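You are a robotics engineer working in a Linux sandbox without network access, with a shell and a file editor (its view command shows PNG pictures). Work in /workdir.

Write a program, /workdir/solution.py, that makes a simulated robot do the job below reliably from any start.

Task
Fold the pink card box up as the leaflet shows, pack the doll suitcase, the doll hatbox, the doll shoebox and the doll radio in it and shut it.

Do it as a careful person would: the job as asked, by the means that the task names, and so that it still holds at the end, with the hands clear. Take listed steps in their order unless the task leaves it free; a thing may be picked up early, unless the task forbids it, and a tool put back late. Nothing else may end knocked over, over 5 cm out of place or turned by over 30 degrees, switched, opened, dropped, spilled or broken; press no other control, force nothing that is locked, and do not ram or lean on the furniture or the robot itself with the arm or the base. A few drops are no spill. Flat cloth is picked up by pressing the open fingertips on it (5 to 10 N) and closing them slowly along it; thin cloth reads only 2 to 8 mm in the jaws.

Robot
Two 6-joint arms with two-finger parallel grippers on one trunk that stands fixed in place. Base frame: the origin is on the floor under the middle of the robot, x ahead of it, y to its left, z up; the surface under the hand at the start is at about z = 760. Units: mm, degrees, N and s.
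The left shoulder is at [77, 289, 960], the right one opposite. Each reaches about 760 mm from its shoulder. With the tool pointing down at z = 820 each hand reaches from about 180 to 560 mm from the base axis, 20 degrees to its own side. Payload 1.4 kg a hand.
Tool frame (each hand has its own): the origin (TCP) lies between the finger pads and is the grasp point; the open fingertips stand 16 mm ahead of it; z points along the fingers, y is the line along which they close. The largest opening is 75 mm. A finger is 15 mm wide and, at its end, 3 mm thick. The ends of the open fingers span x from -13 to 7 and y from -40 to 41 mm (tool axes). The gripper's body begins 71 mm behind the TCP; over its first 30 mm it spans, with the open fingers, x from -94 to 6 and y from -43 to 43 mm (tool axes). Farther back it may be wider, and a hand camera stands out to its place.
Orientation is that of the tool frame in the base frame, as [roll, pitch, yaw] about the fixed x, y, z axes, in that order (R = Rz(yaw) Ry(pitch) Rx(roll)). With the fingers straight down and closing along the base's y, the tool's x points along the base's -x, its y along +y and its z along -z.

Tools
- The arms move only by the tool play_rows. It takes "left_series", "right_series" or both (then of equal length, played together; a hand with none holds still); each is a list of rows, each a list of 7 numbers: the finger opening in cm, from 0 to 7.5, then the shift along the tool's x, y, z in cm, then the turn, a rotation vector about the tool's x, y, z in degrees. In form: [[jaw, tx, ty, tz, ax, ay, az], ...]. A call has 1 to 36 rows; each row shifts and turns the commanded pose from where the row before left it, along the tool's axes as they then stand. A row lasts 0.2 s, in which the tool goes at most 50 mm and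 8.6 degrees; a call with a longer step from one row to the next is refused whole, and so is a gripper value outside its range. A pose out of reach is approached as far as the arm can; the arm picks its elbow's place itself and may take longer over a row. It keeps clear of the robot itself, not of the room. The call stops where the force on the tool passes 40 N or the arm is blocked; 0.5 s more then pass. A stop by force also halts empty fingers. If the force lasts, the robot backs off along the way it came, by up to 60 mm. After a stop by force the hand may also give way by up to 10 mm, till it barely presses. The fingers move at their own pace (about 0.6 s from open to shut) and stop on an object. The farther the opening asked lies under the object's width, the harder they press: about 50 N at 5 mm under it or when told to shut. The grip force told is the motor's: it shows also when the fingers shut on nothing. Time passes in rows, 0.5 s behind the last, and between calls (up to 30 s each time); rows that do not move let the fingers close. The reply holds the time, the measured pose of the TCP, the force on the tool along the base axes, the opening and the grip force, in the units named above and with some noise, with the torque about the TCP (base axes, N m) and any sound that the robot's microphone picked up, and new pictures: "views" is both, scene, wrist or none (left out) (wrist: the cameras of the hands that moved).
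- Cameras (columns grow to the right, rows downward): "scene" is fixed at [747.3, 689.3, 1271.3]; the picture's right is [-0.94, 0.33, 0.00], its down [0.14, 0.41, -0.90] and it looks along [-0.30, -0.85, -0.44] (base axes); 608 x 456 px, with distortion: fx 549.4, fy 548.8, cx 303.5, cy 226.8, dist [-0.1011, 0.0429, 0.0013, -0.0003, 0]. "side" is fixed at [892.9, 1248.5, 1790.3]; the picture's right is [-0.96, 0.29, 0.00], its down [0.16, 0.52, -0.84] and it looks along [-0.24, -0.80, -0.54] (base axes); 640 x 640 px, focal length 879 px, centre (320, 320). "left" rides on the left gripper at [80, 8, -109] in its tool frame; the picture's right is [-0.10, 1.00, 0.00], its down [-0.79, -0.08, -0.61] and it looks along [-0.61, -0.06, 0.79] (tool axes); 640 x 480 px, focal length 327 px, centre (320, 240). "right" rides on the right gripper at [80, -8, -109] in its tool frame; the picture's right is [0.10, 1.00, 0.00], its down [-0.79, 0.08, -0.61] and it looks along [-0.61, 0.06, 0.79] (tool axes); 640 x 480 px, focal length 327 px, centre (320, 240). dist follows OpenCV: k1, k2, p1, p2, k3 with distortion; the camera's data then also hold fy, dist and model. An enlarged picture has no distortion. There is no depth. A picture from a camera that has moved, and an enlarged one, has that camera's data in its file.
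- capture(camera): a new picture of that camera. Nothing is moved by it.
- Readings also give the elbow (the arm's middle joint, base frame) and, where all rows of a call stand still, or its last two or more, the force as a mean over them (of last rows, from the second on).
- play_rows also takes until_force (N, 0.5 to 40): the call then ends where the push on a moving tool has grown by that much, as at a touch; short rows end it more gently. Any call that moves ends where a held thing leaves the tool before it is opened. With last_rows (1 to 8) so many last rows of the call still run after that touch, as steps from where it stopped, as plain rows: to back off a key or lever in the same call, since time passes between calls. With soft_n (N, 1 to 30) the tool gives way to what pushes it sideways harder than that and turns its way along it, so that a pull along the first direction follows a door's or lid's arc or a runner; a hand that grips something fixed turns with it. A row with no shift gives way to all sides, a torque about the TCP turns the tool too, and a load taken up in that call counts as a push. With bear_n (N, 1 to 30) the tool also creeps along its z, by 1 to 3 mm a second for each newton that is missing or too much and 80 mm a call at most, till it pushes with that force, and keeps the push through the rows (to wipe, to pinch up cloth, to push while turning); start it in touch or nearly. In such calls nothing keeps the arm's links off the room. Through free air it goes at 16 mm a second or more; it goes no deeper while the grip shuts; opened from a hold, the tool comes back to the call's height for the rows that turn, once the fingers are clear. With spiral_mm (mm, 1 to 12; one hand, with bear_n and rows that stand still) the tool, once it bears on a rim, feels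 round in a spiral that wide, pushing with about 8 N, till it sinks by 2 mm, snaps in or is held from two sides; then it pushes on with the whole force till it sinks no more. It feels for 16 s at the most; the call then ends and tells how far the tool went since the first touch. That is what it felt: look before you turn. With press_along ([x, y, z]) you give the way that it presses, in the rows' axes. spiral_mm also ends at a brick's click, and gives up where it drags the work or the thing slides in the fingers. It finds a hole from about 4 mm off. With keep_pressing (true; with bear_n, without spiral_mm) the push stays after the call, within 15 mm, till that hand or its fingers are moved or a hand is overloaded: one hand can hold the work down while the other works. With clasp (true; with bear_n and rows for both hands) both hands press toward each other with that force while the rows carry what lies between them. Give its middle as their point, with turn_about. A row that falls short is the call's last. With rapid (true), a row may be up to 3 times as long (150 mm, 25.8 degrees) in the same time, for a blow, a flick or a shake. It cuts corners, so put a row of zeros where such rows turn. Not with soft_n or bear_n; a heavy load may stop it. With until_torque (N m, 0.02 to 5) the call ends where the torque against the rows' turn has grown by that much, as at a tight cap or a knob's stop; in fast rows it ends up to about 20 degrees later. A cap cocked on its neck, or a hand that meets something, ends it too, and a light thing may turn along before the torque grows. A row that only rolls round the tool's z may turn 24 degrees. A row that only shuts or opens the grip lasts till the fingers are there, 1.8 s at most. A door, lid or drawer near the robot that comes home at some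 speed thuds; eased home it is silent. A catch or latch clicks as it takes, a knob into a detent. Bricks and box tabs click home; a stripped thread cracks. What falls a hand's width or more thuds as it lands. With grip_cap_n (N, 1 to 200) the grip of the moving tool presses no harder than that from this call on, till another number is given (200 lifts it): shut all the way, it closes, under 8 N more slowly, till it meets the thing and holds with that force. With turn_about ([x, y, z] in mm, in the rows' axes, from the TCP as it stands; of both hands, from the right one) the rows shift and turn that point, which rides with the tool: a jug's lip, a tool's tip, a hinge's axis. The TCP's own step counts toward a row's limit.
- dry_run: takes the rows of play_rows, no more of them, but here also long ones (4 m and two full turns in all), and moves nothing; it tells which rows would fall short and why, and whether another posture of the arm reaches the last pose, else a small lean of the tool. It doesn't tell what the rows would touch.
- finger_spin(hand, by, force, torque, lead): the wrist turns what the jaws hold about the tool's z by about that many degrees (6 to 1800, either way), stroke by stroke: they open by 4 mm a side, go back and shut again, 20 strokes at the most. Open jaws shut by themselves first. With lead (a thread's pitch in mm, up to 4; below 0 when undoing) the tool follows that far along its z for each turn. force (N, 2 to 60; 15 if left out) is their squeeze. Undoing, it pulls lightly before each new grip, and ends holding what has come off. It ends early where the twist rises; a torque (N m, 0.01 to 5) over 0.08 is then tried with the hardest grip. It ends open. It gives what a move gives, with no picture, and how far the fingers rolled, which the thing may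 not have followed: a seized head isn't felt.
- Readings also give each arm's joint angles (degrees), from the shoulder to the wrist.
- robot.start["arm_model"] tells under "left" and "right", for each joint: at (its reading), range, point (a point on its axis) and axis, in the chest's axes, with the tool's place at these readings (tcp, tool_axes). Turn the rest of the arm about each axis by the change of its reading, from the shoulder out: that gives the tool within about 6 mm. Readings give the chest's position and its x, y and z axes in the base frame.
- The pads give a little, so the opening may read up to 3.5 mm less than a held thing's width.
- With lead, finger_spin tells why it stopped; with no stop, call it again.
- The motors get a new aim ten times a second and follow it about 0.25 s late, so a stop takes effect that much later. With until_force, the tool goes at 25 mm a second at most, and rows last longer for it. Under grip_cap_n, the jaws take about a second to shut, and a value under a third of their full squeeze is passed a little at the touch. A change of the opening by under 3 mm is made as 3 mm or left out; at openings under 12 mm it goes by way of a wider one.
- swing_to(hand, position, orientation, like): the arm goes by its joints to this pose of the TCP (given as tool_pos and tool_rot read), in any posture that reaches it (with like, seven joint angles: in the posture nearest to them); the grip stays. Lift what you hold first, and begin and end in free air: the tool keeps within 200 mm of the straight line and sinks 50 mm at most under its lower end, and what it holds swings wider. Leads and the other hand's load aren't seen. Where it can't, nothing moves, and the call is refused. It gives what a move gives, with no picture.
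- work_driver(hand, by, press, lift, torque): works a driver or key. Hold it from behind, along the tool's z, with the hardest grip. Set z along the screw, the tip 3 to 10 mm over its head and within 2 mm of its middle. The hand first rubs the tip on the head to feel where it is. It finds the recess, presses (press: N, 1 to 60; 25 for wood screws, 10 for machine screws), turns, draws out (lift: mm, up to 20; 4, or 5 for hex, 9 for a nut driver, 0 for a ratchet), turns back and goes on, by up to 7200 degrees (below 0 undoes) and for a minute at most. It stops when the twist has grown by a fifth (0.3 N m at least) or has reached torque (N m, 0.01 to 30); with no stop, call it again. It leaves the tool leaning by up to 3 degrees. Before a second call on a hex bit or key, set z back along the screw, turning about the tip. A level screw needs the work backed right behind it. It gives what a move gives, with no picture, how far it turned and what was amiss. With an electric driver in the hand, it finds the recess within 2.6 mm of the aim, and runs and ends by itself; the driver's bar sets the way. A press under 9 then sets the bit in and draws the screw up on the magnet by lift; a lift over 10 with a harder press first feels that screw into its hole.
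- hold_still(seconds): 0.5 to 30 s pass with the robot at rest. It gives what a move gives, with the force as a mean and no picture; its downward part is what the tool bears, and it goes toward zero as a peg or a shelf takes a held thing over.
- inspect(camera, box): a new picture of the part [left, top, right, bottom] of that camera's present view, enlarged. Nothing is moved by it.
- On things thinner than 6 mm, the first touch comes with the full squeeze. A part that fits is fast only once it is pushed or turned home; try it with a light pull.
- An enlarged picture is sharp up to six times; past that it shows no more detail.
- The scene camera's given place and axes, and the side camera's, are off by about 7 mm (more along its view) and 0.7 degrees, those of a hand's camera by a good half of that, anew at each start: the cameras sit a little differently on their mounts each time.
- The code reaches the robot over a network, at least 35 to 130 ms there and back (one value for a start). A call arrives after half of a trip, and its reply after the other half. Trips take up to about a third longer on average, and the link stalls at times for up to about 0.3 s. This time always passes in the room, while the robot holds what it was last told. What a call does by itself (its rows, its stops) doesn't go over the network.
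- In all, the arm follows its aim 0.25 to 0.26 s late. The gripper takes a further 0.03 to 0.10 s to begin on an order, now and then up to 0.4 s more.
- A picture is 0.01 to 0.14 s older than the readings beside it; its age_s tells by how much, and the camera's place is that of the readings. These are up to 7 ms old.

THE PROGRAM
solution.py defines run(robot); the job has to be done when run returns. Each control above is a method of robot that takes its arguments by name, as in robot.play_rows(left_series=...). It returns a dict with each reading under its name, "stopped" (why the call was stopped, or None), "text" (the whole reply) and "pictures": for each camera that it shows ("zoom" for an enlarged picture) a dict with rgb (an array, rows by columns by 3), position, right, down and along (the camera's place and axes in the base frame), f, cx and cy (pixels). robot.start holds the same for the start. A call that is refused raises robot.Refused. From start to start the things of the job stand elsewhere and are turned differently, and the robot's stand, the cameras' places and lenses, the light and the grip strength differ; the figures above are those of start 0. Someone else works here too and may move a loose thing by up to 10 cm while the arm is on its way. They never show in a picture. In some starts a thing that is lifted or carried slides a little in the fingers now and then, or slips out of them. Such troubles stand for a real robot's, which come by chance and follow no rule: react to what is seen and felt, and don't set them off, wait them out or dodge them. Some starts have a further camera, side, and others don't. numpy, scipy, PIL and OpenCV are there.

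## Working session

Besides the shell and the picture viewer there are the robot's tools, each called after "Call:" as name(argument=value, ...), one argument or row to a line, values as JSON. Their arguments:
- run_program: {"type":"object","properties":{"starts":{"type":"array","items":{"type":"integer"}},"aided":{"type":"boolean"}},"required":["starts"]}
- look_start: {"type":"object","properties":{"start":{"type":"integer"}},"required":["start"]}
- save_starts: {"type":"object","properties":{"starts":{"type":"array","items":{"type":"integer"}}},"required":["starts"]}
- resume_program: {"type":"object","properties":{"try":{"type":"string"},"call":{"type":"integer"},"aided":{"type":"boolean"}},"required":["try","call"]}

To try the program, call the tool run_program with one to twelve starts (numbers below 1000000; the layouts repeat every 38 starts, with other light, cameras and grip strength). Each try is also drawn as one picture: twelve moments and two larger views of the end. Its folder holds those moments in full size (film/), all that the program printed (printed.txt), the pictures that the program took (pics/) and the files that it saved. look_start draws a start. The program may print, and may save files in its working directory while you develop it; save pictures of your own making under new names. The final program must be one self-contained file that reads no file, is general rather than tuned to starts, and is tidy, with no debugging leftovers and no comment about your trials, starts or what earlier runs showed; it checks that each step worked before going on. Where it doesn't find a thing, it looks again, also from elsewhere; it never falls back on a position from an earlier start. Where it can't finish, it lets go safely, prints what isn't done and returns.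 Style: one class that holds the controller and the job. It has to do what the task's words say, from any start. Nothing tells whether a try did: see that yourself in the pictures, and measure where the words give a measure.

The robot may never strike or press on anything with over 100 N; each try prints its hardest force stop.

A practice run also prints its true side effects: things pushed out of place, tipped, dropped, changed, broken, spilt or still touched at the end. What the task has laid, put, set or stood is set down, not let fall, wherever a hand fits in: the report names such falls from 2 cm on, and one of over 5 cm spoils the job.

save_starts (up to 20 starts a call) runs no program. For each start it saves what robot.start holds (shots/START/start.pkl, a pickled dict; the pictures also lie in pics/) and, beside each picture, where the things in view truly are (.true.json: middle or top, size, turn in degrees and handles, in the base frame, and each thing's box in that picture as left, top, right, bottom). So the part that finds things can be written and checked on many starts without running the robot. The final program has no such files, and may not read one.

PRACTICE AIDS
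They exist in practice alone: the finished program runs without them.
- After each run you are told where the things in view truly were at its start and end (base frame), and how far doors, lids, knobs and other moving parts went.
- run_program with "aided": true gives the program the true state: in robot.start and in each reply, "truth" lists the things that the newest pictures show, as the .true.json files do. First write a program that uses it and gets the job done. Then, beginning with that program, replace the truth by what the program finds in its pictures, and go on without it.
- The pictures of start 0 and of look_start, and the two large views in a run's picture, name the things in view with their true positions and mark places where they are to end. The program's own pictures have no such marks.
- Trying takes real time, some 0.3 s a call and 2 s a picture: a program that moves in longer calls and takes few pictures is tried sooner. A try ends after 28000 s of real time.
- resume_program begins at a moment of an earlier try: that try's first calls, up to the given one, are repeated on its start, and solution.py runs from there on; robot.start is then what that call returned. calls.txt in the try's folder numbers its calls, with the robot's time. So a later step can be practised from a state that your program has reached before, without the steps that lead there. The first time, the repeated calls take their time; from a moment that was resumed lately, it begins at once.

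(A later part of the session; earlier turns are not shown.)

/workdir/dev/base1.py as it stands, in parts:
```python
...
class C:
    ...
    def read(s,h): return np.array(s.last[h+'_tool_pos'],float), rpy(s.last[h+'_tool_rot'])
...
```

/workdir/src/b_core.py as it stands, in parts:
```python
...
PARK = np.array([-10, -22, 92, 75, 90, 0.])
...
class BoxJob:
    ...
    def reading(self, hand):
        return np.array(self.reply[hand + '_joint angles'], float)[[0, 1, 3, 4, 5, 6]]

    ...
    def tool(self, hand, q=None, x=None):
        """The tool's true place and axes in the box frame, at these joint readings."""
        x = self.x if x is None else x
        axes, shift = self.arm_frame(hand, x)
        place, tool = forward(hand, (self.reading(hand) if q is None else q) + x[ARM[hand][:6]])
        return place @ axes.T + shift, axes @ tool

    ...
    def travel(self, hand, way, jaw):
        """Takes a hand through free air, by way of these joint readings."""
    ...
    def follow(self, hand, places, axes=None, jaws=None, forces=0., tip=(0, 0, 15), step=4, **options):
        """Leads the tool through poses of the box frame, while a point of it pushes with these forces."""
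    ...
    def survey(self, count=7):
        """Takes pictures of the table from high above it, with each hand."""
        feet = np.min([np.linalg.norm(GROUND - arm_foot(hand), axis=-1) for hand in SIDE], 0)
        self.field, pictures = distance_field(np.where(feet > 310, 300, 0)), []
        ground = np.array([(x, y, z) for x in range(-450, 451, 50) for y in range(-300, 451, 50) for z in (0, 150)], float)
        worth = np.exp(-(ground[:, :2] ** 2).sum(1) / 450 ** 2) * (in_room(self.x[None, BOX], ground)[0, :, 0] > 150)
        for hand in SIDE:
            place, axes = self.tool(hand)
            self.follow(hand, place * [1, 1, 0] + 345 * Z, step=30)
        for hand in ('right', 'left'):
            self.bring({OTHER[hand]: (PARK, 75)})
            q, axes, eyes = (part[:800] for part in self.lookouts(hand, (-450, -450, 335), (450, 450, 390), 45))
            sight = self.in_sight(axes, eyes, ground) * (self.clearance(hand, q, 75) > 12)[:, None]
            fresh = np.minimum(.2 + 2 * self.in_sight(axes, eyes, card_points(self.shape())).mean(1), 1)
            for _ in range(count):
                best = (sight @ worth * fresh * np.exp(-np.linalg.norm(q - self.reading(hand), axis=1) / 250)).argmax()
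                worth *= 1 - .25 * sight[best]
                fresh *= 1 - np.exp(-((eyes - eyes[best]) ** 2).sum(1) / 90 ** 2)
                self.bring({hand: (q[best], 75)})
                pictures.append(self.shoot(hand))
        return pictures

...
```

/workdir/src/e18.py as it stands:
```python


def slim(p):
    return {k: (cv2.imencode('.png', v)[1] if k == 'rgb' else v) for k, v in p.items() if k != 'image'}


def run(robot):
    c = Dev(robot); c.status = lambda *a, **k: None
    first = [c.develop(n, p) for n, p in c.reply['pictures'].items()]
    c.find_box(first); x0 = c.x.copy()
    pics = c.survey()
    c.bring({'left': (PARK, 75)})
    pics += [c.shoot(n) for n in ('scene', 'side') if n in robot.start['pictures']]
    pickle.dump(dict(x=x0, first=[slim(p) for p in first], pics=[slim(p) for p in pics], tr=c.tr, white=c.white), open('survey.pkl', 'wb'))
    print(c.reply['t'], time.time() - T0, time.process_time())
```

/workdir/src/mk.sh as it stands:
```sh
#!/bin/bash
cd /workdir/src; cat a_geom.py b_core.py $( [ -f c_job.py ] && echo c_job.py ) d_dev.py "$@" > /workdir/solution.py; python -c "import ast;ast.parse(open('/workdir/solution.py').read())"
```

```bash
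cd /workdir; sed -n 1,330p src/c_job.py
```

```text
    # ------------------------------------------------------------ choosing poses

    def options(self, hand, move, count):
        """The best of a move's variants that this hand can do: their numbers, joint readings and merits."""
        q, room = self.joints(hand, move.places, move.axes)
        room = room.min(1)
        merit = move.merit + .3 * np.minimum(room, 18)
        order = np.argsort(self.random.normal(size=len(room)) * (1 + count / 50) - merit)
        order, found = order[room[order] > 5], np.zeros(0, int)
        for first in range(0, min(len(order), 1500), 4 * count):
            keep = order[first:first + 4 * count]
            for k, (jaw, shape) in enumerate(zip(move.jaws, move.shapes)):
                if len(keep):
                    gaps = self.gaps(hand, q[keep, k], jaw, shape, skip=('arm', *move.skip))
                    slack = np.min([gap for name, gap in gaps.items() if name not in move.touch], 0)
                    merit[keep] = np.minimum(merit[keep], move.merit[keep] + .3 * np.minimum(room[keep], 18) + .5 * (slack - 8))
                    keep = keep[(slack > 1.5) & (np.min(list(gaps.values()), 0) > -3)]
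            found = np.r_[found, keep]
            if len(found) >= count:
                break
        found = found[np.argsort(-merit[found])][:count]
        return found, q[found], merit[found]

    def pins(self, region):
        """A move in which the shut fingers come down between two corners, on flat card or on the front wall's top."""
        axes, merit = self.prods(Y, -8, 25, 9000)[::3] if region == RIM else (self.leans(50, 2500), 0)
        spots = np.c_[self.random.uniform(*region, (len(axes), 2)), np.full(len(axes), 51. if region == RIM else 3.)]
        tips = foremost(axes, -Z) + np.outer(-2 * np.sign(axes[:, 2, 1]), Y)
        under = [name for name in NAMES if panel_gap(self.shape(), name, spots).min() < 5 and (region == RIM or abs(self.angle(name)) < 20)]
        merit = merit - .1 * acos(-axes[:, 2, 2]) * (region != RIM) - .02 * np.linalg.norm(spots[:, :2] - np.mean(region, 0), axis=1)
        return SimpleNamespace(places=(spots - apply(axes, tips))[:, None] + [30 * Z, 0 * Z], axes=axes[:, None].repeat(2, 1),
                               merit=merit, jaws=[0, 0], touch=('table', *under), skip=(), spot=spots, tip=tips)

    def holds(self, move):
        """Ways to hold the box down during a move."""
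        shapes = [self.shape(), *move.shapes[::-max(1, len(move.shapes) // 5)]]
        keys, ways = np.minimum(range(len(shapes)), 1), [self.pins(move.region)]
        if self.hold and np.array_equal(np.clip(self.hold.spot[:2], *move.region), self.hold.spot[:2]):
            ways.insert(0, varied(self.hold, merit=np.array([6.]), places=self.hold.places[None], axes=self.hold.axes[None], kept=True))
        return [varied(way, places=way.places[:, keys], axes=way.axes[:, keys], shapes=shapes, jaws=0 * keys) for way in ways]

    def choose(self, moves, busy=None):
        """The best hand and variant among some moves, its joint readings, and the other hand's hold if one is needed.
        A busy hand stays where it is."""
        choices, pools, best = [], {}, (-np.inf,)
        for move in moves:
            move.axes = np.broadcast_to(move.axes, move.places.shape + (3,))
            for hand in sorted(set(getattr(move, 'hands', SIDE)) - {busy}):
                choices += [(merit, hand, move, number, q) for number, q, merit in zip(*self.options(hand, move, 24))]
        for merit, hand, move, number, q in sorted(choices, key=lambda choice: -choice[0]):
            if not hasattr(move, 'region'):
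                if not busy or self.apart(hand, q, max(move.jaws), self.reading(busy), 0).min() > 5:
                    return hand, variant(move, number), q, None
                continue
            other = OTHER[hand]
            if (other, id(move)) not in pools:
                ways = [way for way in self.holds(move) if getattr(way, 'hand', other) == other]
                pools[other, id(move)] = [(way, *self.options(other, way, 200 // len(ways))) for way in ways]
            for way, held, held_q, held_merit in pools[other, id(move)]:
                both = merit + held_merit + 4
                rest = np.nonzero(both > best[0] + 1)[0]
                for k in (0, *range(len(q) - 1, 0, -2)):
                    if len(rest):
                        apart = self.apart(hand, q[k], move.jaws[k], held_q[rest, min(k, 1)], 0)
                        both[rest] = np.minimum(both[rest], merit + held_merit[rest] + .2 * apart)
                        rest = rest[(apart > 5) & (both[rest] > best[0])]
                if len(rest):
                    hold = self.hold if hasattr(way, 'kept') else varied(variant(way, held[rest[both[rest].argmax()]]), hand=other)
                    best = both[rest].max(), hand, variant(move, number), q, hold
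        if len(best) == 1:
            raise OutOfReach('no pose of the arms reaches the place')
        return best[1:]

    def arrange(self, moves, busy=None):
        """Chooses a hand and a variant among some moves, holds the box with the other hand if the move asks for
        that, and brings the hand to the move's first pose."""
        hand, move, q, hold = self.choose(moves, busy)
        ends = {hand: (q[0], move.jaws[0])}
        if hold is None or hold is not self.hold:
            self.unpin()
            if hold:
                ends[hold.hand] = self.joints(hold.hand, hold.places[0], hold.axes[0])[0], hold.jaws[0]
            elif not busy and self.apart(hand, q, 75, self.reading(OTHER[hand]), 75).min() < 25:
                ends[OTHER[hand]] = PARK, self.jaw[OTHER[hand]]
        self.bring(ends)
        if hold:
            self.pin(hold, move.press)
        return hand, move

    def bring(self, ends, margin=10):
        """Takes the hands to their joint readings and openings, one after the other, parking one if it is in the way."""
        orders = [[(hand, *ends[hand]) for hand in order] for order in permutations(ends)]
        parked = {hand: (hand, PARK, self.jaw[hand]) for hand in ends}
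        orders += [[parked[order[-1][0]], *order] for order in orders] + \
                  [[parked[step[0]] for step in order] + order for order in orders if len(order) > 1]
        for tries, order in product((0, 60, 400), orders):
            state, ways = {hand: (self.reading(hand), self.jaw[hand]) for hand in SIDE}, []
            for hand, end, jaw in order:
                ways.append(self.way_between(hand, state[hand][0], end, max(jaw, state[hand][1]), margin, state[OTHER[hand]], tries))
                state[hand] = end, jaw
                if ways[-1] is None:
                    break
            else:
                return all(self.travel(hand, way, jaw) for (hand, _, jaw), way in zip(order, ways))
        raise Trouble('the arms find no free way')

    def pin(self, hold, press):
        """Presses the box on the table with a force."""
        hand, place, tip = hold.hand, hold.places[1], hold.tip
        if not self.hold:
            self.follow(hand, [place + 8 * Z, place - Z, place - Z, place - Z], hold.axes[1], forces=[0 * Z, -2 * Z, press * Z * .6, press], tip=tip, step=6)
        if np.linalg.norm(self.force[hand] - press) > 1:
            self.follow(hand, self.tool(hand, self.goal[hand])[0], forces=press, tip=tip)
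        self.hold = hold

    def unpin(self):
        hold, self.hold = self.hold, None
        if hold:
            place = self.tool(hold.hand, self.goal[hold.hand])[0]
            self.follow(hold.hand, [place, place + 33 * Z], tip=hold.tip, step=9)

    def stay(self, hand):
        """Takes the pose that a hand has got to as its goal, and gives its place."""
        self.goal[hand] = self.reading(hand)
        return self.tool(hand)[0]

    # ------------------------------------------------------------ folding

    def upright(self, across, lean, pitch=35, count=1500):
        """Tool axes whose fingers close along a level direction and lean toward it, and the finger on that side."""
        side = self.random.choice([-1., 1.], count)
        y = np.outer(side, across)
        pitches = self.random.uniform(-pitch, pitch, count)
        axes = about(np.cross(Z, across), self.random.uniform(*lean, count)) @ about(across, pitches) @ \
            np.stack([np.cross(y, -Z), y, 0 * y - Z], -1)
        return axes, side, -.1 * abs(pitches)

    def edge_stroke(self, name, length, along, top, region, press):
        """A move in which the outer finger's pad leads a panel's free edge from the table up and over."""
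        _, point, axis, *_ = PANELS[name]
        out, angles = np.cross(Z, axis), np.r_[0, 0, np.linspace(np.clip(self.angle(name), 8, 60), 78, 6), 90, 103, 120, 135, 150, 176]
        angles = angles[angles <= top]
        axes, side, merit = self.upright(out, (4, 8))
        jaws = np.interp(angles, [45, 90], [60, 30])
        tips = foremost(axes, -Z)[:, None] + np.multiply.outer(np.outer(side, jaws / 2), Y)
        shift = self.random.uniform(*along, len(axes))
        radial, normal = (np.outer(f(angles), out) + np.outer(g(angles), Z) for f, g in ((cos, sin), (sin, lambda a: -cos(a))))
        path = point + 1.5 * normal + radial * np.where(angles < 82, length, length - 11)[:, None] \
            - np.outer(np.where(angles < 82, np.minimum(length * sin(angles), 7 + angles / 10), 0), Z + .1 * out)
        path[:2] += [5 * out + 30 * Z, 5 * out]
        return SimpleNamespace(places=path + np.outer(shift, abs(axis))[:, None] - apply(axes[:, None], tips), axes=axes[:, None],
                               jaws=jaws, tip=tips[:, 0], shapes=[self.shape()] * 2 + [self.shape(**{name: a}) for a in angles[2:]],
                               merit=merit - .03 * abs(shift - np.mean(along)), touch=('table', PANELS[name][0], 'base'),
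                               skip=[other for other in NAMES if name in carriers(other)], angles=angles[2:], out=out, length=length,
                               name=name, region=region, press=TORQUE / length * out - 27 * Z, squash=press)

    def break_crease(self, hand, move, force):
        """Lifts a panel that lies flat by the friction of a fingertip on its edge, so that it stays ajar."""
        angles, out = np.array([7, 14, 22, 30, 40, 50]), move.out
        self.follow(hand, move.places[1] - 1.5 * Z, move.axes[1], tip=move.tip)
        self.follow(hand, self.stay(hand), forces=-force * out - 2 * Z, tip=move.tip)
        arc = move.length * (np.outer(cos(angles) - 1, out) + np.outer(sin(angles), Z))
        inward = force * np.interp(angles, [14, 30, 50], [1, .72, .48])
        upward = (TORQUE * np.minimum(angles / 14, 1) / move.length - inward * sin(angles)) / cos(angles)
        self.follow(hand, self.stay(hand) + arc, forces=np.outer(upward, Z) - np.outer(inward, out), tip=move.tip, step=1.6)
        lifted = (self.tool(hand, self.goal[hand])[0] - self.tool(hand)[0]) @ out < 25
        self.follow(hand, [self.stay(hand) + 8 * Z, move.places[0] + 10 * Z + 4 * out], tip=move.tip, step=8)
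        return lifted

    def fold_flat(self, hand, move, effort=1.):
        """Pushes a panel up from the table and over, and lets it come back."""
        force, press = effort * TORQUE / move.length, move.squash
        if self.angle(move.name) < 8:
            self.break_crease(hand, move, 3 * force)
        self.pin(self.hold, -22 * Z)
        self.follow(hand, move.places[1] - Z, move.axes[1], tip=move.tip, step=6)
        forces = np.outer(np.interp(move.angles, [15, 45, 80, 135, 176], [-2.1 * force, -1.8 * force, -1.1 * force, -force, -.2 * press]), move.out) + \
            np.outer(np.interp(move.angles, [0, 15, 40, 90, 135, 176], [0, .45 * force, .4 * force, 0, -1.3 * force, -press]), Z)
        if press:
            self.follow(hand, move.places[2:], jaws=move.jaws[2:], forces=forces, tip=move.tip, step=3)
        else:
            self.follow(hand, move.places[2:7], jaws=move.jaws[2:7], forces=forces[:5], tip=move.tip, step=3)
            self.lead(hand, move.places[7:], forces[5:], move.tip, move.jaws[7:])
        self.follow(hand, [*move.places[:7:-1], move.places[8] + 30 * move.out, move.places[8] + 30 * move.out + 30 * Z], tip=move.tip, step=7)

    def lead(self, hand, places, forces, tip, jaws=None, offset=0):
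        """Leads the tool through places against a load that is only roughly known. Gives the offset that it took."""
        axes = self.tool(hand, self.goal[hand])[1]
        for k, (place, force) in enumerate(zip(places, forces)):
            for _ in range(3):
                self.follow(hand, place + offset, jaws=None if jaws is None else jaws[k], forces=force, tip=tip, step=3)
                at, turned = self.tool(hand)
                miss = place + axes @ tip - at - turned @ tip
                print('      miss', miss)
                offset = offset + .8 * np.clip(miss, -10, 10)
                if np.linalg.norm(miss) < (3 if k == len(places) - 1 else 8):
                    break
        return offset

    def grip(self, name, spots, inward, slant, shapes, count=2500, opening=36, pivot=0, **more):
        """A move in which the fingers come over a panel's edge, take it by its faces and go with it through these shapes.
        The panel may do up to a share of its turning as a pivot between the pads."""
        k, side = NUMBER[name], self.random.choice([-1., 1.], count)
        slants, share = self.random.uniform(*slant, count), self.random.random(count)
        y, z = np.outer(side, Z), apply(about(Z, slants), inward)
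        axes = np.stack([np.cross(y, z), y, z], -1)
        places = np.c_[spots[0] + np.outer(share, np.subtract(spots[1], spots[0])), np.full(count, 1.5)]
        shapes = [self.shape()] * 2 + shapes
        turns, shifts = np.array([s[0][k] for s in shapes]), np.array([s[1][k] for s in shapes])
        places = places[:, None] - np.eye(len(shapes))[0, :, None] * 45 * z[:, None]
        slip = pivot * self.random.random(count)
        swings = turn(np.multiply.outer(-slip, turn_of(turns @ turns[0].T))) @ turns if pivot else turns
        return SimpleNamespace(**dict(
            places=apply(turns, places) + shifts, axes=swings @ axes[:, None], jaws=[opening] * 2 + [3] * (len(shapes) - 2),
            shapes=shapes, side=side, merit=-.06 * abs(slants - np.mean(slant)) - 2 * abs(share - .5) - 3 * slip, touch=(), skip=(name,)) | more)

    def take(self, hand, move, force=200):
        self.follow(hand, move.places[1], move.axes[1], step=7)
        return self.clamp(hand, 0, force)

    def let_go(self, hand, opening=36, way=45):
        place, axes = self.tool(hand, self.goal[hand])
        self.clamp(hand, opening)
        self.follow(hand, place - way * axes[:, 2], step=8)

    def break_front(self, top=42):
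        """Pins the front wall and tips the rest of the blank up by a side, so that the front stays ajar."""
        shapes = [self.shape('front', front=a) for a in np.linspace(0, top, 5)[1:]]
        moves = [self.grip(name, [(s * 131, 15), (s * 131, 50)], -s * X, (-45, 45), shapes) for name, s in (('sideL', -1), ('sideR', 1))]
        hand, move = self.arrange(moves, ((-22, -92), (22, -83)), -22 * Z)
        self.take(hand, move)
        lift = move.axes[2:] @ move.axes[1].T @ Z
        self.follow(hand, move.places[2:], move.axes[2:], forces=2.5 * lift, step=6)
        self.follow(hand, move.places[-2:0:-1], move.axes[-2:0:-1], step=8)
        self.let_go(hand)

    def touching(self, name, spots, shapes, axes, side=0):
        """Where a fingertip is when its finger just touches a panel's outer face, over these spots of the panel and
        in these shapes, and the points of the panel that it touches. Side names the finger, or is 0 for both."""
        balls, k = hand_balls(0), NUMBER[name]
        finger = balls[(balls[:, 3] == 0) & (balls[:, 2] > -46), :3] - TIP
        mine = np.outer(np.broadcast_to(side, len(axes)), finger[:, 1]) >= 0
        axes, tips, contacts = np.broadcast_to(axes, (len(axes), len(shapes), 3, 3)), [], []
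        for i, ((x, y, gap), (turns, shifts)) in enumerate(zip(spots, shapes)):
            flat = finger @ np.swapaxes(axes[:, i], 1, 2) @ turns[k] + [x, y, 0]
            first = np.where((outside(name, flat) < 0) & mine, flat[..., 2], -99).argmax(1)
            contacts.append(flat[np.arange(len(flat)), first])
            tips.append(turns[k] @ [x, y, 0] + shifts[k] - np.outer(contacts[-1][:, 2] + gap, turns[k][:, 2]))
        return np.stack(tips, 1), np.stack(contacts, 1)

    def ear_move(self, name, propped):
        """A move that swings an ear in and pinches it on its side. Unless the other ear props the side, it is
        pushed near its foot, or the side would tip in and the ear's corner catch on the floor."""
        (sx, sy), wall, start = np.sign(PANELS[name][3][0]), PANELS[name][0], min(self.angle(name), 70)
        angles = np.r_[start, start, [a for a in (-20, 5, 30, 55, 80, 105, 130, 155, 180) if a > start + 5]]
        heights = np.interp(angles, [80, 130], [28 if propped else 18, 33])
        spots = np.c_[sx * (96.5 + heights), sy * np.interp(angles, [55, 130], [114, 104]), np.r_[12, 12, 0 * angles[3:], -6]]
        shapes = [self.shape(**{name: a, wall: np.interp(a, [30, 105], [88, 92])}) for a in angles]
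        axes, side, merit = self.upright(-sx * X, (0, 0), 45, 2000)
        twist = self.random.uniform(-1, 1, (len(axes), 3)) * [20, 25, 50] * self.random.random((len(axes), 1))
        axes = turn(twist[:, None] * np.interp(angles, [30, 105], [1, 0])[:, None]) @ axes[:, None]
        tips, contacts = self.touching(name, spots, shapes, axes, side)
        high, far = (abs(contacts[..., :2]) - [96.5, 68.3]).T
        tipping = (high / np.maximum(far, 1))[(angles > 0) & (angles < 100)].mean(0)
        merit = .6 * merit - (4 if propped else 20) * tipping - .02 * np.linalg.norm(twist, axis=1)
        jaws = np.clip(98 - sx * tips[..., 0] + np.interp(angles, [30, 55, 80, 180], [-50, -20, 12, -4]), 0, 75)
        places = tips - apply(axes, finger_tip(side[:, None], jaws))
        places[:, 0] += (68 - heights[0]) * Z
        forces = 2 * np.c_[-sx * cos(angles), -sy * sin(angles), 0 * angles] * (angles < 170)[:, None]
        return SimpleNamespace(places=places, axes=axes, openings=jaws, jaws=np.median(jaws, 0), shapes=shapes, merit=merit,
                               touch=(wall,), skip=(name,), forces=forces, name=name)

    def fold_ear(self, names, propped):
        """Folds one of these ears so far that it springs back to square, and gives its name."""
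        hand, move = self.arrange([self.ear_move(name, propped) for name in names], ((-70, -100), (70, 110)), -16 * Z)
        self.follow(hand, move.places[1], move.axes[1], move.openings[1], step=9)
        self.follow(hand, move.places[2:], move.axes[2:], move.openings[2:], move.forces[2:], step=6)
        place = move.places[-1] * [0, 1, 1] + np.sign(move.places[-1, 0]) * (89 if propped else 96) * X
        self.follow(hand, [place, place + 36 * Z], jaws=12, step=6)
        return move.name

    def steer(self, hand, move, keys, forces, share=1.):
        """Follows some of a move's poses one by one, and learns how much of these forces the card really takes."""
        for k in keys:
            self.follow(hand, move.places[k], move.axes[k], move.jaws[k], share * forces[k], step=5)
            (place, axes), (goal, goal_axes) = self.tool(hand), self.tool(hand, self.goal[hand])
            aside, aside_axes = self.tool(hand, self.goal[hand] + self.push(hand, self.goal[hand], forces[k]))
            ahead, given = (forces[k] @ (p + a @ TIP - goal - goal_axes @ TIP) for p, a in ((place, axes), (aside, aside_axes)))
            share = np.clip(share - .8 * ahead / given, .5, 1.7)
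            print('      share', share)
        return share

    def roll_front(self):
        """Stands the front wall up, rolls its top and the inner wall over the ears and pinches the tabs home.
        One fingertip leads the inner wall, and the other finger comes down outside the front wall."""
        axes, side, merit = self.upright(-Y, (-3, 3), 30)
        start = min(self.angle('front') + .5 * (self.angle('top') + self.angle('inner')), 50)
        keys = []
        for a in np.linspace(start, 88, 6):
            keys.append((-75.5 - 101.4 * cos(a), max(101.4 * sin(a) - np.interp(a, [40, 88], [13, 22]), 2), 0, 12,
                         a, 0, 0, np.interp(a, [15, 45], [5.5, 2]), np.interp(a, [15, 45, 88], [1.5, .6, 0])))
        for a, room, lean in ((25, -20, 14), (45, 0, 16), (65, 15, 18), (85, 18, 20), (105, 12, 20), (118, 2, 14)):
            top = min(a - 12, 90)
            y = -71 + 6.9 * sin(top) + 28 * sin(a) - (3.5 if a < 90 else 1.5) * cos(a)
            keys.append((y, 49.5 + 6.9 * cos(top) + 28 * cos(a) + 1.5 * sin(a), max(y + 73 + room, 0) / cos(lean), lean,
                         90, top, a - top, 5 * max(cos(a), 0), -np.interp(a, [85, 118], [5.5, 8]) * sin(a)))
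        y, z, *rest = keys[0]
        keys = np.array([(y - 6, z + 35, *rest), (y - 6, z, *rest), *keys, (-39, 22, 34, 4, 90, 90, 48, 2, -8),
                         (-39, 5, 34, 0, 90, 90, 56, 2, -7), (-39, 75, 34, 0, 90, 90, 90, 0, 0)])
        axes = about(X, keys[:, 3]) @ axes[:, None]
        tips = foremost(axes[:, -1], -Z)[:, None] - np.multiply.outer(np.outer(side, keys[:, 2] / 2), Y)
        shift = self.random.uniform(-45, 45, len(axes))
        places = np.c_[0 * keys[:, 0], keys[:, :2]] + np.outer(shift, X)[:, None] - apply(axes, tips)
        move = SimpleNamespace(places=places, axes=axes, jaws=keys[:, 2], merit=merit - .05 * abs(shift), touch=('table',),
                               shapes=[self.shape(front=a, top=b, inner=c) for a, b, c in keys[:, 4:7]],
                               skip=('front', 'top', 'inner'))
        hand, move = self.arrange(move, ((-70, 5), (70, 60)), -22 * Z)
        forces = np.c_[0 * keys[:, 0], keys[:, 7:]]
        self.follow(hand, move.places[1], move.axes[1], step=7)
        self.follow(hand, move.places[2:8], move.axes[2:8], move.jaws[2:8], forces[2:8], step=6)
        self.steer(hand, move, range(8, 13), forces)
        BoxJob.follow(self, hand, move.places[13:16], move.axes[13:16], move.jaws[13:16], forces[13:16], step=4)
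        self.status(hand, 'down')
        low = move.places[15] + 5 * Z
        self.follow(hand, low)
        self.clamp(hand, 0, 20); self.status(hand, 'clamp'); print(self.reply[hand + '_finger_force'])
        low = self.stay(hand)
        for f in (6, 12, 18, 24):
            BoxJob.follow(self, hand, low, forces=-f * Z); self.status(hand, f'press {f}')
```

```bash
cd /workdir; sed -n 330,580p src/c_job.py; cat src/e10.py; cat dev/off.py dev/lib.py dev/t48.py
```

```text
            BoxJob.follow(self, hand, low, forces=-f * Z); self.status(hand, f'press {f}')
        BoxJob.follow(self, hand, self.stay(hand))
        self.clamp(hand, 26); self.status(hand, 'open')
        self.follow(hand, low + np.outer([0, 70], Z), jaws=26, step=6)

    def prods(self, direction, least, best, count=4000):
        """Tool axes in which the shut fingers' tip goes ahead in a level direction, with the tip, the lean of the
        fingers' leading face and a merit."""
        axes, balls = self.leans(58, count), hand_balls(0)
        tips = foremost(axes, unit(direction - .5 * Z))
        above = (balls[(balls[:, 3] == 0) & (balls[:, 2] < -10), :3] - tips[:, None]) @ np.swapaxes(axes, 1, 2)
        lean = atan2(-above @ direction, above[..., 2]).min(1)
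        good = (lean > least) & (above[..., 2].min(1) > 0)
        return axes[good], tips[good], lean[good], -.08 * abs(lean[good] - best) - .06 * acos(-axes[good, 2, 2])

    def back_moves(self, top=88):
        """Moves that lift the lid by a wing."""
        shapes = [self.shape(back=a, lid=6) for a in np.linspace(self.angle('back'), top, 7)[1:]]
        return [self.grip(name, [(s * 117, 168), (s * 117, 205)], -s * X, (-50, 50), shapes, pivot=1, region=MIDDLE, press=-16 * Z)
                for name, s in (('wingL', -1), ('wingR', 1))]

    def break_back(self, hand, move):
        """Lifts the lid and lets it come back, so that it stays ajar."""
        self.take(hand, move, 12)
        self.follow(hand, move.places[2:], move.axes[2:], forces=[1.7 * turns[NUMBER['lid']][:, 2] for turns, _ in move.shapes[2:]], step=7)
        self.follow(hand, move.places[-2:3:-1], move.axes[-2:3:-1], step=8)
        self.let_go(hand)

    def on_panel(self, name, y, gap=0., **creases):
        """A point over the middle of a panel's outer face, after changes of the creases."""
        turns, shifts = self.shape(**creases)
        return turns[NUMBER[name]] @ [0, y, -gap] + shifts[NUMBER[name]]

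    def lid_move(self):
        """A move in which the shut fingertips go under the lid's end and lead it over, nearly shut."""
        axes, tips, lean, merit = self.prods(-Y, 5, 25, 9000)
        backs = np.linspace(self.angle('back'), 88, 5)
        back, lid, inward = np.array([(backs[0], self.angle('lid'), 22)] * 3 + [(a, max(self.angle('lid'), 10), 24) for a in backs[1:]] +
                                     [(90, 27, 32), (90, 40, 45), (90, 52, 58), (90, 62, 70)], float).T
        total = back + lid
        along, normal = np.c_[0 * back, cos(total), sin(total)], np.c_[0 * back, -sin(total), cos(total)]
        corner = 71.5 * Y + 1.5 * Z + 48 * np.c_[0 * back, cos(back), sin(back)] + 135.5 * along - 3.5 * normal
        corner[:2] += [(30 + 40 * max(cos(total[0] + self.angle('flap')), 0)) * Y + 15 * Z, 20 * Y]
        slope = np.minimum(lean[:, None], 90 - total)
        shift = self.random.uniform(-25, 25, len(axes))
        places = corner - inward[:, None] * np.stack([0 * slope, sin(slope), cos(slope)], -1) + (np.outer(shift, X) - apply(axes, tips))[:, None]
        return SimpleNamespace(places=places, axes=axes[:, None], tip=tips, jaws=0 * back, merit=merit - .04 * abs(shift),
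                               shapes=[self.shape(back=a, lid=b) for a, b in zip(back, lid)], touch=('lid', 'flap'), skip=(),
                               region=RIM, press=3 * Y - 13 * Z, forces=normal * (TORQUE / (135 - inward))[:, None])

    def tuck_move(self):
        """A move in which the upright fingers' face carries the flap's edge over the front wall."""
        axes, tips, lean, merit = (part[:2500] for part in self.prods(Y, 3, 10, 20000))
        rest = self.angle('flap')
        lid, flap = np.array([(62, rest)] * 3 + [(62, (2 * rest + 100) / 3), (63, (rest + 200) / 3), (65, 101)]).T
        shapes = [self.shape(back=89, lid=a, flap=b) for a, b in zip(lid, flap)]
        edges = np.array([self.on_panel('flap', 293.5, back=89, lid=a, flap=b) for a, b in zip(lid, flap)])
        edges[:2] += [-26 * Y + 15 * Z, -12 * Y]
        shift = self.random.uniform(-30, 30, len(axes))
        places = edges + (np.outer(shift, X) + 12 * (np.outer(np.tan(np.radians(lean)), Y) - Z) - apply(axes, tips))[:, None]
        turns = np.array([turns[NUMBER['flap']] for turns, _ in shapes])
        forces = .8 * TORQUE / 40 * ((flap - rest) / (104 - rest))[:, None] * turns[:, :, 2] - 1.5 * turns[:, :, 1]
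        return SimpleNamespace(places=places, axes=axes[:, None], tip=tips, jaws=0 * lid, shapes=shapes, forces=forces, lids=lid,
                               merit=merit - .04 * abs(shift) - .5 * np.maximum(lean - 16, 0), touch=('top', 'inner'), skip=('flap',))

    def shut_lid(self, hand, move):
        """One hand brings the lid over and presses on it. The other, which held the box until then, bends the
        flap in, so that it goes down behind the front wall. There it springs against the wall and holds the lid."""
        self.follow(hand, move.places[1], move.axes[1], tip=move.tip, step=8)
        self.follow(hand, move.places[2:], forces=move.forces[2:], tip=move.tip, step=6); self.see()
        axes, hold, self.hold = move.axes[-1], self.hold, None
        self.follow(hold.hand, [hold.places[1], hold.places[1] + 8 * Z - 4 * Y, hold.places[1] + 25 * Z - 50 * Y], tip=hold.tip, step=7)
        other, tuck = self.arrange([self.tuck_move()], busy=hand); self.see(); self.shoot(other); self.save('over.pkl')

        def on_lid(lid):
            return move.places[-1] + self.on_panel('lid', 185, back=90, lid=lid) - self.on_panel('lid', 185, back=90, lid=62)

        def pressing(lid, force):
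            """The force on the lid that holds it against its crease and against a force on the flap's edge."""
            normal = self.shape(back=90, lid=lid)[0][NUMBER['lid']][:, 2]
            push = normal * (TORQUE + 130 * force[2] + 15 * force[1]) / 65
            return push - max(force[1] + push[1], 0) * Y

        self.follow(other, tuck.places[1], tip=tuck.tip, step=6)
        offset = 0
        for place, force, lid in list(zip(tuck.places, tuck.forces, tuck.lids))[2:]:
            self.follow(other, place + offset, forces=force, tip=tuck.tip)
            self.follow(hand, on_lid(lid), forces=pressing(lid, force), tip=move.tip)
            offset = self.lead(other, [place], [force], tuck.tip, offset=offset); self.see(); self.shoot(other)
        force = force + 1.5 * Z
        self.follow(other, place + offset - 2 * Z, forces=force, tip=tuck.tip)
        lower = self.lead(hand, [on_lid(72), on_lid(80)], [pressing(72, force), pressing(80, force)], move.tip); self.see(); self.shoot(other)
        self.save('tucked.pkl')
        self.follow(other, [self.stay(other) + 8 * Z - 6 * Y, place + 30 * Z - 30 * Y], tip=tuck.tip, step=6); self.see(); self.shoot(other)
        self.lead(hand, [on_lid(93)], [pressing(93, 2 * Z)], move.tip, offset=lower / 2); self.see(); self.shoot(other)
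        self.follow(hand, [self.stay(hand), on_lid(90) + 50 * Z], tip=move.tip, step=6); self.see(); self.shoot(other)

    # ------------------------------------------------------------ making room

    def wall_grips(self, shapes):
        """Moves in which a hand takes the box by a wall that stands, and goes with it through these shapes."""
        walls = [('sideL', [(-128, -35), (-128, 35)], X, ()), ('sideR', [(128, -35), (128, 35)], -X, ()),
                 ('front', [(-60, -106), (60, -106)], Y, ('top', 'inner', 'earL', 'earR'))]
        return [self.grip(name, spots, inward, (-65, 65), shapes, skip=(name, *more))
                for name, spots, inward, more in walls if self.angle(name) > 70]

    def within_reach(self, poses, moves, count=90):
        """For each hand and pose of the box, roughly how many variants of these moves it can do."""
        found = {hand: np.zeros(len(poses)) for hand in SIDE}
        for move in moves:
            keep, axes = self.random.permutation(len(move.merit))[:8 * count], np.broadcast_to(move.axes, move.places.shape + (3,))
            keys = np.unique(np.linspace(1, len(move.jaws) - 1, 4).round().astype(int))
            for k in keys:
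                balls = hand_balls(round(move.jaws[k]))
                centres = move.places[keep, k, None] + balls[:, :3] @ np.swapaxes(axes[keep, k], 1, 2)
                gaps = self.card_gaps(centres, balls[:, 3] + LOOSE[:len(balls)], move.shapes[k], move.skip)
                keep = keep[np.min([gap + 4.5 * (name in move.touch) for name, gap in gaps.items()], 0) > 1.5]
            places, axes = move.places[keep[:count]], axes[keep[:count]]
            for hand in getattr(move, 'hands', SIDE):
                pose, number = np.indices((len(poses), len(places))).reshape(2, -1)
                for k in keys:
                    turns = about(Z, poses[:, 2])[pose]
                    place, tool = apply(turns, places[number, k]) + np.c_[poses[pose, :2], 0 * pose + TABLE], turns @ axes[number, k]
                    good = inverse(hand, place, tool)[1] > 9
                    for *centre, radius in BULK:
                        good[good] = self.field[cells(place[good] + tool[good] @ centre)] > radius
                    pose, number = pose[good], number[good]
                found[hand] += np.bincount(pose, np.exp(.25 * move.merit[keep[number]]), len(poses))
        return found

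    def chances(self, poses, moves):
        """For each pose of the box, a rough chance that the arms can do one of these moves."""
        def chance(count):
            return count / (count + 1.5)

        moving = self.within_reach(poses, moves)
        if not hasattr(moves[0], 'region'):
            return chance(moving['left'] + moving['right'])
        holding = self.within_reach(poses, self.holds(moves[0]), 50)
        return np.max([chance(moving[hand]) * chance(holding[OTHER[hand]]) for hand in SIDE], 0)

    def tilt(self):
        """With its front wall up, the box is slid on its front edge, so that the lid clears low things."""
        return 7 * (self.angle('front') > 70)

    def ways(self):
        """A lattice of poses of the box, what it costs to slide it to each, and each one's room."""
        points, lifted = card_points(self.shape()), card_points(tilted(self.shape(), self.tilt()))
        middle = (points.max(0) + points.min(0)) / 2 * [1, 1, 0]
        steps = np.stack(np.meshgrid(np.arange(-16, 17) * 18., np.arange(-16, 17) * 18., np.arange(36) * 10., indexing='ij'), -1)
        poses = (self.x[BOX] + steps).reshape(-1, 3)
        poses[:, :2] += (about(Z, self.x[2]) @ middle - about(Z, poses[:, 2]) @ middle)[:, :2]
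        origin = np.ravel_multi_index((16, 16, 0), steps.shape[:3])
        room, near = np.full(len(poses), -1.), np.arange(len(poses))
        for every in (23, 5, 1):
            gap = self.field[cells(in_room(poses[near], lifted[::every]))].min(1)
            near, gap = near[(gap > 0) | (near == origin)], gap[(gap > 0) | (near == origin)]
        feet = in_room(poses[near], np.c_[PANELS['base'][3] * .8, np.zeros(4)])
        room[near] = np.minimum(gap, self.table[cells(feet[..., :2])].min(1))
        grips = sum(self.within_reach(poses[near], self.wall_grips([]), 40).values())
        toll = np.full(len(poses), np.inf)
        toll[near] = (np.maximum(22 - room[near], 0) / 5) ** 3 + 12 / (grips + .01)
        toll, cost = toll.reshape(steps.shape[:3]), np.full(steps.shape[:3], np.inf)
        cost.flat[origin], strides = 0, np.linalg.norm(np.indices((3, 3, 3)) - 1, axis=0)
        for _ in range(45):
            cost = np.minimum(cost, ndimage.grey_erosion(cost, structure=-strides, mode='wrap') + toll)
        return poses, cost

    def make_room(self, groups):
        """Slides the box to a pose in which a step of the first group can be done, and as many later steps as may be."""
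        self.unpin()
        poses, cost = self.ways()
        near = np.nonzero((cost.ravel() < 900) & (cost.ravel() > 0))[0]
        points = in_room(poses[near], card_points(self.shape()))
        room = np.minimum(self.field[cells(points)].min(1), self.table[cells(points[..., :2])].min(1) + 15)
        merit, chance, job = np.minimum(room, 30) / 15 - cost.flat[near] / 60, np.minimum(room / 8, 1), self.supposing()
        for group in groups:
            keep = np.argsort(-merit - 6 * chance)[:1200]
            near, merit, chance = near[keep], merit[keep], chance[keep]
            if chance.max(initial=0) < .05:
                break
            for rank, row in enumerate(-np.sort([-job.chances(poses[near], step.moves(job)) for step in group], 0)):
                chance = chance * row
                merit = merit + chance + (np.log(chance + 1e-9) if group is groups[0] and rank == 0 else 0)
            job = job.supposing(**{name: angle for step in group for name, angle in step.after.items()})
        best = 0, None
        for _ in range(min(10, len(near))):
            node = near[merit.argmax()]
            best = max(best, (self.supposing(poses[node]).steps_in_reach(groups), node), key=lambda pair: pair[0])
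            if best[0] >= min(sum(map(len, groups)), (chance > .3).sum() * 99 + len(groups[0])):
                break
            merit -= 3 * np.exp(-(((poses[near] - poses[node]) / [40, 40, 15]) ** 2).sum(1))
        if not best[0]:
            raise Trouble('the box has no place where the arms reach it')
        self.slide(poses[self.way_back(cost, best[1])])

    def steps_in_reach(self, groups):
        """How many steps can be done in a row where the box stands."""
        job, count = self, 0
        for group in groups:
            able = [job.can(step) for step in group]
            count += sum(able)
            if not all(able):
                break
            job = job.supposing(**{name: angle for step in group for name, angle in step.after.items()})
        return count

    def can(self, step):
        try:
            return bool(self.choose(step.moves(self)))
        except OutOfReach:
            return False

    @staticmethod
    def way_back(cost, node):
        """The lattice's poses on the cheapest way to one of them."""
        way, moves = [node], np.indices((3, 3, 3)).reshape(3, -1) - 1
        while cost.flat[way[0]] > 0:
            around = np.ravel_multi_index(np.array(np.unravel_index(way[0], cost.shape))[:, None] + moves, cost.shape, mode='wrap')
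            way.insert(0, around[np.where(around == way[0], np.inf, cost.flat[around] + np.linalg.norm(moves, axis=0)).argmin()])
        return way[1:]

    def slide(self, poses):
        """Slides the box through poses on the table, as far as one grip goes at a time."""
        while len(poses):
            (axes, origin), frames = self.box_frame(), self.shape()
            steps = [(np.eye(3), 0 * Z)] + [(axes.T @ new, (place - origin) @ axes) for new, place in map(self.box_frame, poses)]

            def grips(count):
                shapes = [(step, tilted(frames, self.tilt())) for step in steps[:count + 1]] + [(steps[count], frames)]
                return self.wall_grips([(swing @ turns, shifts @ swing.T + shift) for (swing, shift), (turns, shifts) in shapes])

            reached = [np.cumprod(self.joints(hand, move.places[:500], move.axes[:500])[1] > 9, 1).sum(1) - 3
                       for move in grips(len(poses)) for hand in SIDE]
            for count in range(np.clip(np.sort(np.ravel(reached))[-15], 1, len(poses)), 0, -1):
                try:
                    hand, move = self.arrange(grips(count))
                    break
                except OutOfReach:
                    continue
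            else:
                raise Trouble('no hand can slide the box on')
            self.take(hand, move)
            self.follow(hand, move.places[2:], move.axes[2:], step=8)
            self.x[BOX], poses = poses[count - 1], poses[count:]
            self.let_go(hand)
            self.slid()


def run(robot):
    c = Dev(robot); c.load('/workdir/runs/044_start25/state.pkl'); c.dev_blocks(); c.look()
    h = 'left'; p, R = c.tool(h, c.goal[h]); tip = foremost(R, -Z)
    at = np.array([-26, -67, 52.]) - R @ tip
    c.follow(h, at + 10 * Z, jaws=4); c.follow(h, at)
    for f in (5, 10, 15, 20, 26):
        c.follow(h, at, forces=-f * Z, tip=tip); c.shoot(h)
    c.follow(h, [at, at + 30 * Z]); c.see(); c.save()
"""offline dry run: ideal robot, no physics"""
from lib import *
import _all,sys
class Ideal:
    def __init__(s,st):
        s.start=st; s.q={h:np.array(st[h+'_joint angles'])[[0,1,3,4,5,6]] for h in SIDE}; s.aim={h:forward(h,s.q[h]) for h in SIDE}; s.w={h:75. for h in SIDE}; s.n=0
    def play_rows(s,left_series=None,right_series=None,**k):
        r={'stopped':None,'text':''}; s.n+=1
        for h,rows in (('left',left_series),('right',right_series)):
            for row in rows or []:
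                p,R=s.aim[h]; s.aim[h]=(p+R@np.array(row[1:4])*10,R@turn(row[4:])); s.w[h]=row[0]*10
            s.q[h]=s.c.goal[h]
            r[h+'_joint angles']=np.insert(s.q[h],2,0); r[h+'_grip_width']=s.w[h]; r[h+'_contact_force']=[0,0,0]
        return r
def ideal(s):
    d=start(s); d['truth']=list(truth(s).values()); r=Ideal(d); c=Dev(r); r.c=c
    c.x[BOX]=c.tb(); c.dev_blocks(); c.status=lambda *a,**k:None
    return c
def setang(c,**k): c.x[CREASES]=c.angles(**k)
def why(c):
    """print why variants fail"""
    def options(hand, move, count):
        r=BoxJob.options(c,hand,move,count)
        q,room=c.joints(hand,move.places,move.axes); ok=np.nonzero(room.min(1)>5)[0][:60]
        print('  opt',hand,len(r[0]),'reach',(room.min(1)>5).sum(),'/',len(room), 'best',r[2][:1])
        if len(r[0])<12 and len(ok):
            for k,(jaw,shape) in enumerate(zip(move.jaws,move.shapes)):
                g=c.gaps(hand,q[ok,k],jaw,shape,skip=('arm',*move.skip))
                bad={n:(round(float(v.max()),1),round(float((v>(-3 if n in move.touch else 1.5)).mean()),2)) for n,v in g.items() if (v>(-3 if n in move.touch else 1.5)).mean()<.5}
                if bad: print('     key',k,bad)
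        elif len(ok)==0: print('     room per key',room.max(0).round(0))
        return r
    c.options=options
def loaded(s,path,**ang):
    c=ideal(s); c.load(path); c.dev_blocks(); r=c.robot; r.q=dict(c.goal); r.aim=dict(c.aim); r.w=dict(c.jaw)
    c.reply=dict(c.reply)
    for h in SIDE: c.reply[h+'_joint angles']=np.insert(c.goal[h],2,0); c.reply[h+'_grip_width']=c.jaw[h]
    setang(c,**ang); return c
def whyway(c):
    def bring(ends,margin=10):
        try: return BoxJob.bring(c,ends,margin)
        except Trouble:
            for h,(q,j) in ends.items():
                for tag,qq,jj in (('start',c.reading(h),c.jaw[h]),('end',q,j)):
                    g=c.gaps(h,qq,max(j,c.jaw[h])); print('   way',h,tag,qq.round(),{k:round(float(v)) for k,v in g.items() if v<15})
            raise
    c.bring=bring
import sys,types,numpy as np,pickle,cv2,os
from util import start,truth,montage,loadpic,glob
src=''.join(open('/workdir/src/'+f).read() for f in ('a_geom.py','b_core.py','c_job.py','d_dev.py') if os.path.exists('/workdir/src/'+f))
open('/workdir/dev/_all.py','w').write(src)
from _all import *
def fake(s):
    d=start(s); d['truth']=list(truth(s).values())
    return Dev(types.SimpleNamespace(start=d))
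from off import *
import time,_all
for s in (25,6,22,3):
    c=ideal(s); whyway(c); t=time.time()
    c.shoot=lambda h:(h,c.tool(h)[0],c.reading(h))
    _all.Dev.follow=BoxJob.follow
    for h in SIDE: print(h,forward(h,PARK)[0])
    p=c.survey(); print(s,c.robot.n,time.time()-t)
    if s==25:
        for x in p: print(x)
```

View /workdir/start0/pics/000_side.png

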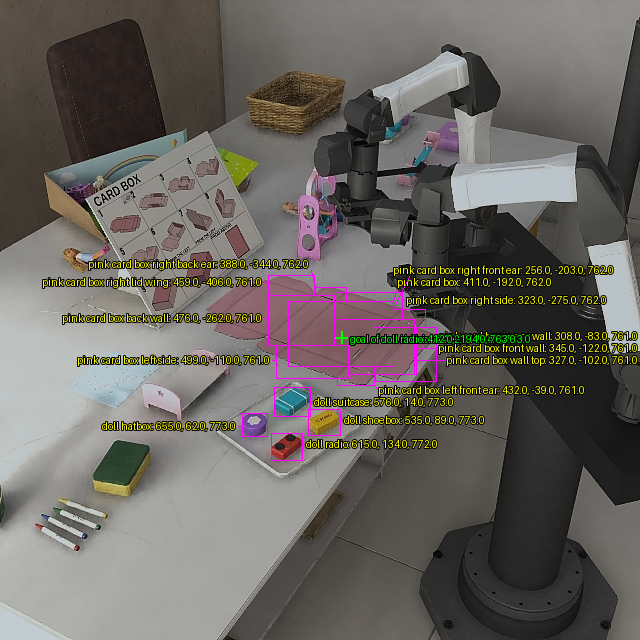

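```bash
cd /workdir; cat dev/util.py dev/mont.py; ls runs | tail -12; ls runs/056*25*; cat runs/056*25*/printed.txt | tail -20; cat runs/056*25*/calls.txt | head
```

```text
import json,glob,pickle,numpy as np,cv2
from PIL import Image
def truth(s):
    T={}
    for f in glob.glob(f'/workdir/shots/{s}/pics/*.true.json'):
        for t in json.load(open(f))['things']: T[t['name']]=t
    return T
def start(s): return pickle.load(open(f'/workdir/shots/{s}/start.pkl','rb'))
def Rz(a):
    a=np.radians(a); return np.array([[np.cos(a),-np.sin(a),0],[np.sin(a),np.cos(a),0],[0,0,1]])
def proj(p,P):
    R=np.array([p['right'],p['down'],p['along']],float)
    q=(np.asarray(P,float)-np.array(p['position']))@R.T
    x=q[...,0]/q[...,2]; y=q[...,1]/q[...,2]
    if 'dist' in p:
        k1,k2,p1,p2,k3=p['dist']; r2=x*x+y*y; g=1+k1*r2+k2*r2*r2+k3*r2**3
        x,y=x*g+2*p1*x*y+p2*(r2+2*x*x), y*g+p1*(r2+2*y*y)+2*p2*x*y
    u=np.stack([p['f']*x+p['cx'],p.get('fy',p['f'])*y+p['cy']],-1)
    u[q[...,2]<=0]=-1e4
    return u
def rect(p,c,yaw,x0,x1,y0,y1,sc,z=763):
    X,Y=np.meshgrid(np.arange(x0,x1,1/sc),np.arange(y1,y0,-1/sc))
    P=np.stack([X,Y,0*X],-1)@Rz(yaw).T+np.array([c[0],c[1],z])
    u=proj(p,P).astype(np.float32)
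    return cv2.remap(p['rgb'],u[...,0],u[...,1],cv2.INTER_CUBIC)
def loadpic(path):
    p=json.load(open(path[:-4]+'.json')); p['rgb']=np.array(Image.open(path).convert('RGB')); return p
def montage(ims,n,out):
    h=max(i.shape[0] for i in ims); w=max(i.shape[1] for i in ims)
    W=np.zeros((h*((len(ims)+n-1)//n),w*n,3),np.uint8)
    for k,i in enumerate(ims): W[(k//n)*h:(k//n)*h+i.shape[0],(k%n)*w:(k%n)*w+i.shape[1]]=i
    Image.fromarray(W).save(out)
import sys
from util import *
run=sys.argv[1]; pat=sys.argv[2] if len(sys.argv)>2 else ''; n=int(sys.argv[3]) if len(sys.argv)>3 else 3; sc=float(sys.argv[4]) if len(sys.argv)>4 else 1
import re
d=glob.glob(f'/workdir/runs/{run}_*')[0]
fs=[f for f in sorted(glob.glob(d+'/pics/*.png'),key=lambda f:(int(f.split('/')[-1].split('_')[0]),f)) if re.search(pat,f.split('/')[-1]) and not f.split('/')[-1].startswith('000')]
ims=[]
for f in fs:
    im=cv2.resize(np.array(Image.open(f).convert('RGB')),None,fx=sc,fy=sc,interpolation=cv2.INTER_AREA); cv2.putText(im,f.split('/')[-1][:-4],(3,15),0,.5,(0,255,0),1); ims.append(im)
print(len(ims)); montage(ims,n,'/workdir/m1.png')
052_start25
053_start25
054_start25
055_start25
056_start10
056_start13
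056_start16
056_start22
056_start25
056_start3
056_start33
056_start6
calls.txt
film
film.png
pics
printed.txt
solution.py
   !! 1 ['left hand out of reach, approached as far as the arm can: row 3 (row 3: joint 4 at its end (1 is at the shoulder); short by 22.0 mm and 0.0 degrees)']
Traceback (most recent call last):
  File "solution.py", line 1700, in run
    pics = c.survey()
  File "solution.py", line 950, in survey
    self.follow(hand, place * [1, 1, 0] + 345 * Z, step=30)
    ~~~~~~~~~~~^^^^^^^^^^^^^^^^^^^^^^^^^^^^^^^^^^^^^^^^^^^^
  File "solution.py", line 1675, in follow
    if not r: self.save('fail.pkl'); raise Trouble('stopped')
              ~~~~~~~~~^^^^^^^^^^^^
  File "solution.py", line 1647, in save
    keep['first'] = {n: {k: (v if k not in ('rgb', 'image') else np.zeros(v.shape[:2] + (0,))) for k, v in p.items()} for n, p in self.first.items()}
                                                                                                                                  ^^^^^^^^^^
AttributeError: 'Dev' object has no attribute 'first'
1 2.2 s play_rows
```

```bash
cd /workdir/src; python - <<'E'
import re
s=open('b_core.py').read()
s=s.replace("""            place, axes = self.tool(hand)
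            self.follow(hand, place * [1, 1, 0] + 345 * Z, step=30)
""","""            self.travel(hand, [np.r_[self.reading(hand)[0], PARK[1:]]], 75)
""")
open('b_core.py','w').write(s)
s=open('d_dev.py').read()
s=s.replace("for n, p in self.first.items()}\n        pickle","for n, p in getattr(self, 'first', {}).items()}\n        pickle")
open('d_dev.py','w').write(s)
E
./mk.sh e18.py; cd ../dev; python t48.py 2>&1 | tail -32
```

```text
left [ 289.1  340.4 1122.9]
right [ 289.1 -340.4 1122.9]
25 20 0.5404388904571533
('right', array([123.5, -49.4, 382.6]), array([ 64.5, -26.5, 111.9,  69.4, 141.7, -78.6]))
('right', array([151.2,  41.6, 375.4]), array([  30.6,  -20.6,  100.8,   72.9,  118.5, -108.7]))
('right', array([-56.3, -77.3, 388.4]), array([ 55.8,   7.2,  71.5,  70.1, 111. , -96.2]))
('right', array([110.6, 173.9, 384.1]), array([  8. ,  10.1,  64.9,  72.8,  98.3, -89.1]))
('right', array([ -17.4, -199.8,  381.3]), array([45.7,  4.7, 69.8, 79.3, 74.6, 75.2]))
('right', array([ 39.7, 164.6, 390. ]), array([-6.9, 23.2, 49.5, 79.5, 66.1, 93.2]))
('right', array([ -82.3, -171.2,  388.2]), array([ 41.9,   4.6,  77.4,  60.9,  71.1, 100.8]))
('left', array([ -98.9, -296.7,  367.3]), array([  1.8, -23.8, 115.7,  79.4,  29.6,  57.6]))
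('left', array([ -38.2, -259.5,  389.3]), array([ 39.1, -27.1, 102.5,  65.2,  71.9,  96.3]))
('left', array([ 134.7, -171.9,  376.1]), array([61.7, 20.2, 55.8, 75. , 69.3, 86.2]))
('left', array([-114.6, -171.8,  374. ]), array([20.8, -0.3, 82.1, 78.2, 61. , 96.7]))
('left', array([-232.3, -307.9,  369.8]), array([-28.4, -35.1, 116. ,  79.7,  43.3, 109.5]))
('left', array([ -0.1, -92.7, 386.6]), array([45.2, 20.3, 51. , 79.3, 79.8, 99.2]))
('left', array([-302.6, -318.2,  380.6]), array([   9.1,  -31.7,  102.2,   73.3,   93.3, -110.4]))
left [ 289.1  340.4 1122.9]
right [ 289.1 -340.4 1122.9]
6 20 0.674285888671875
left [ 289.1  340.4 1122.9]
right [ 289.1 -340.4 1122.9]
22 21 0.6108484268188477
left [ 289.1  340.4 1122.9]
right [ 289.1 -340.4 1122.9]
3 19 0.5487923622131348
```

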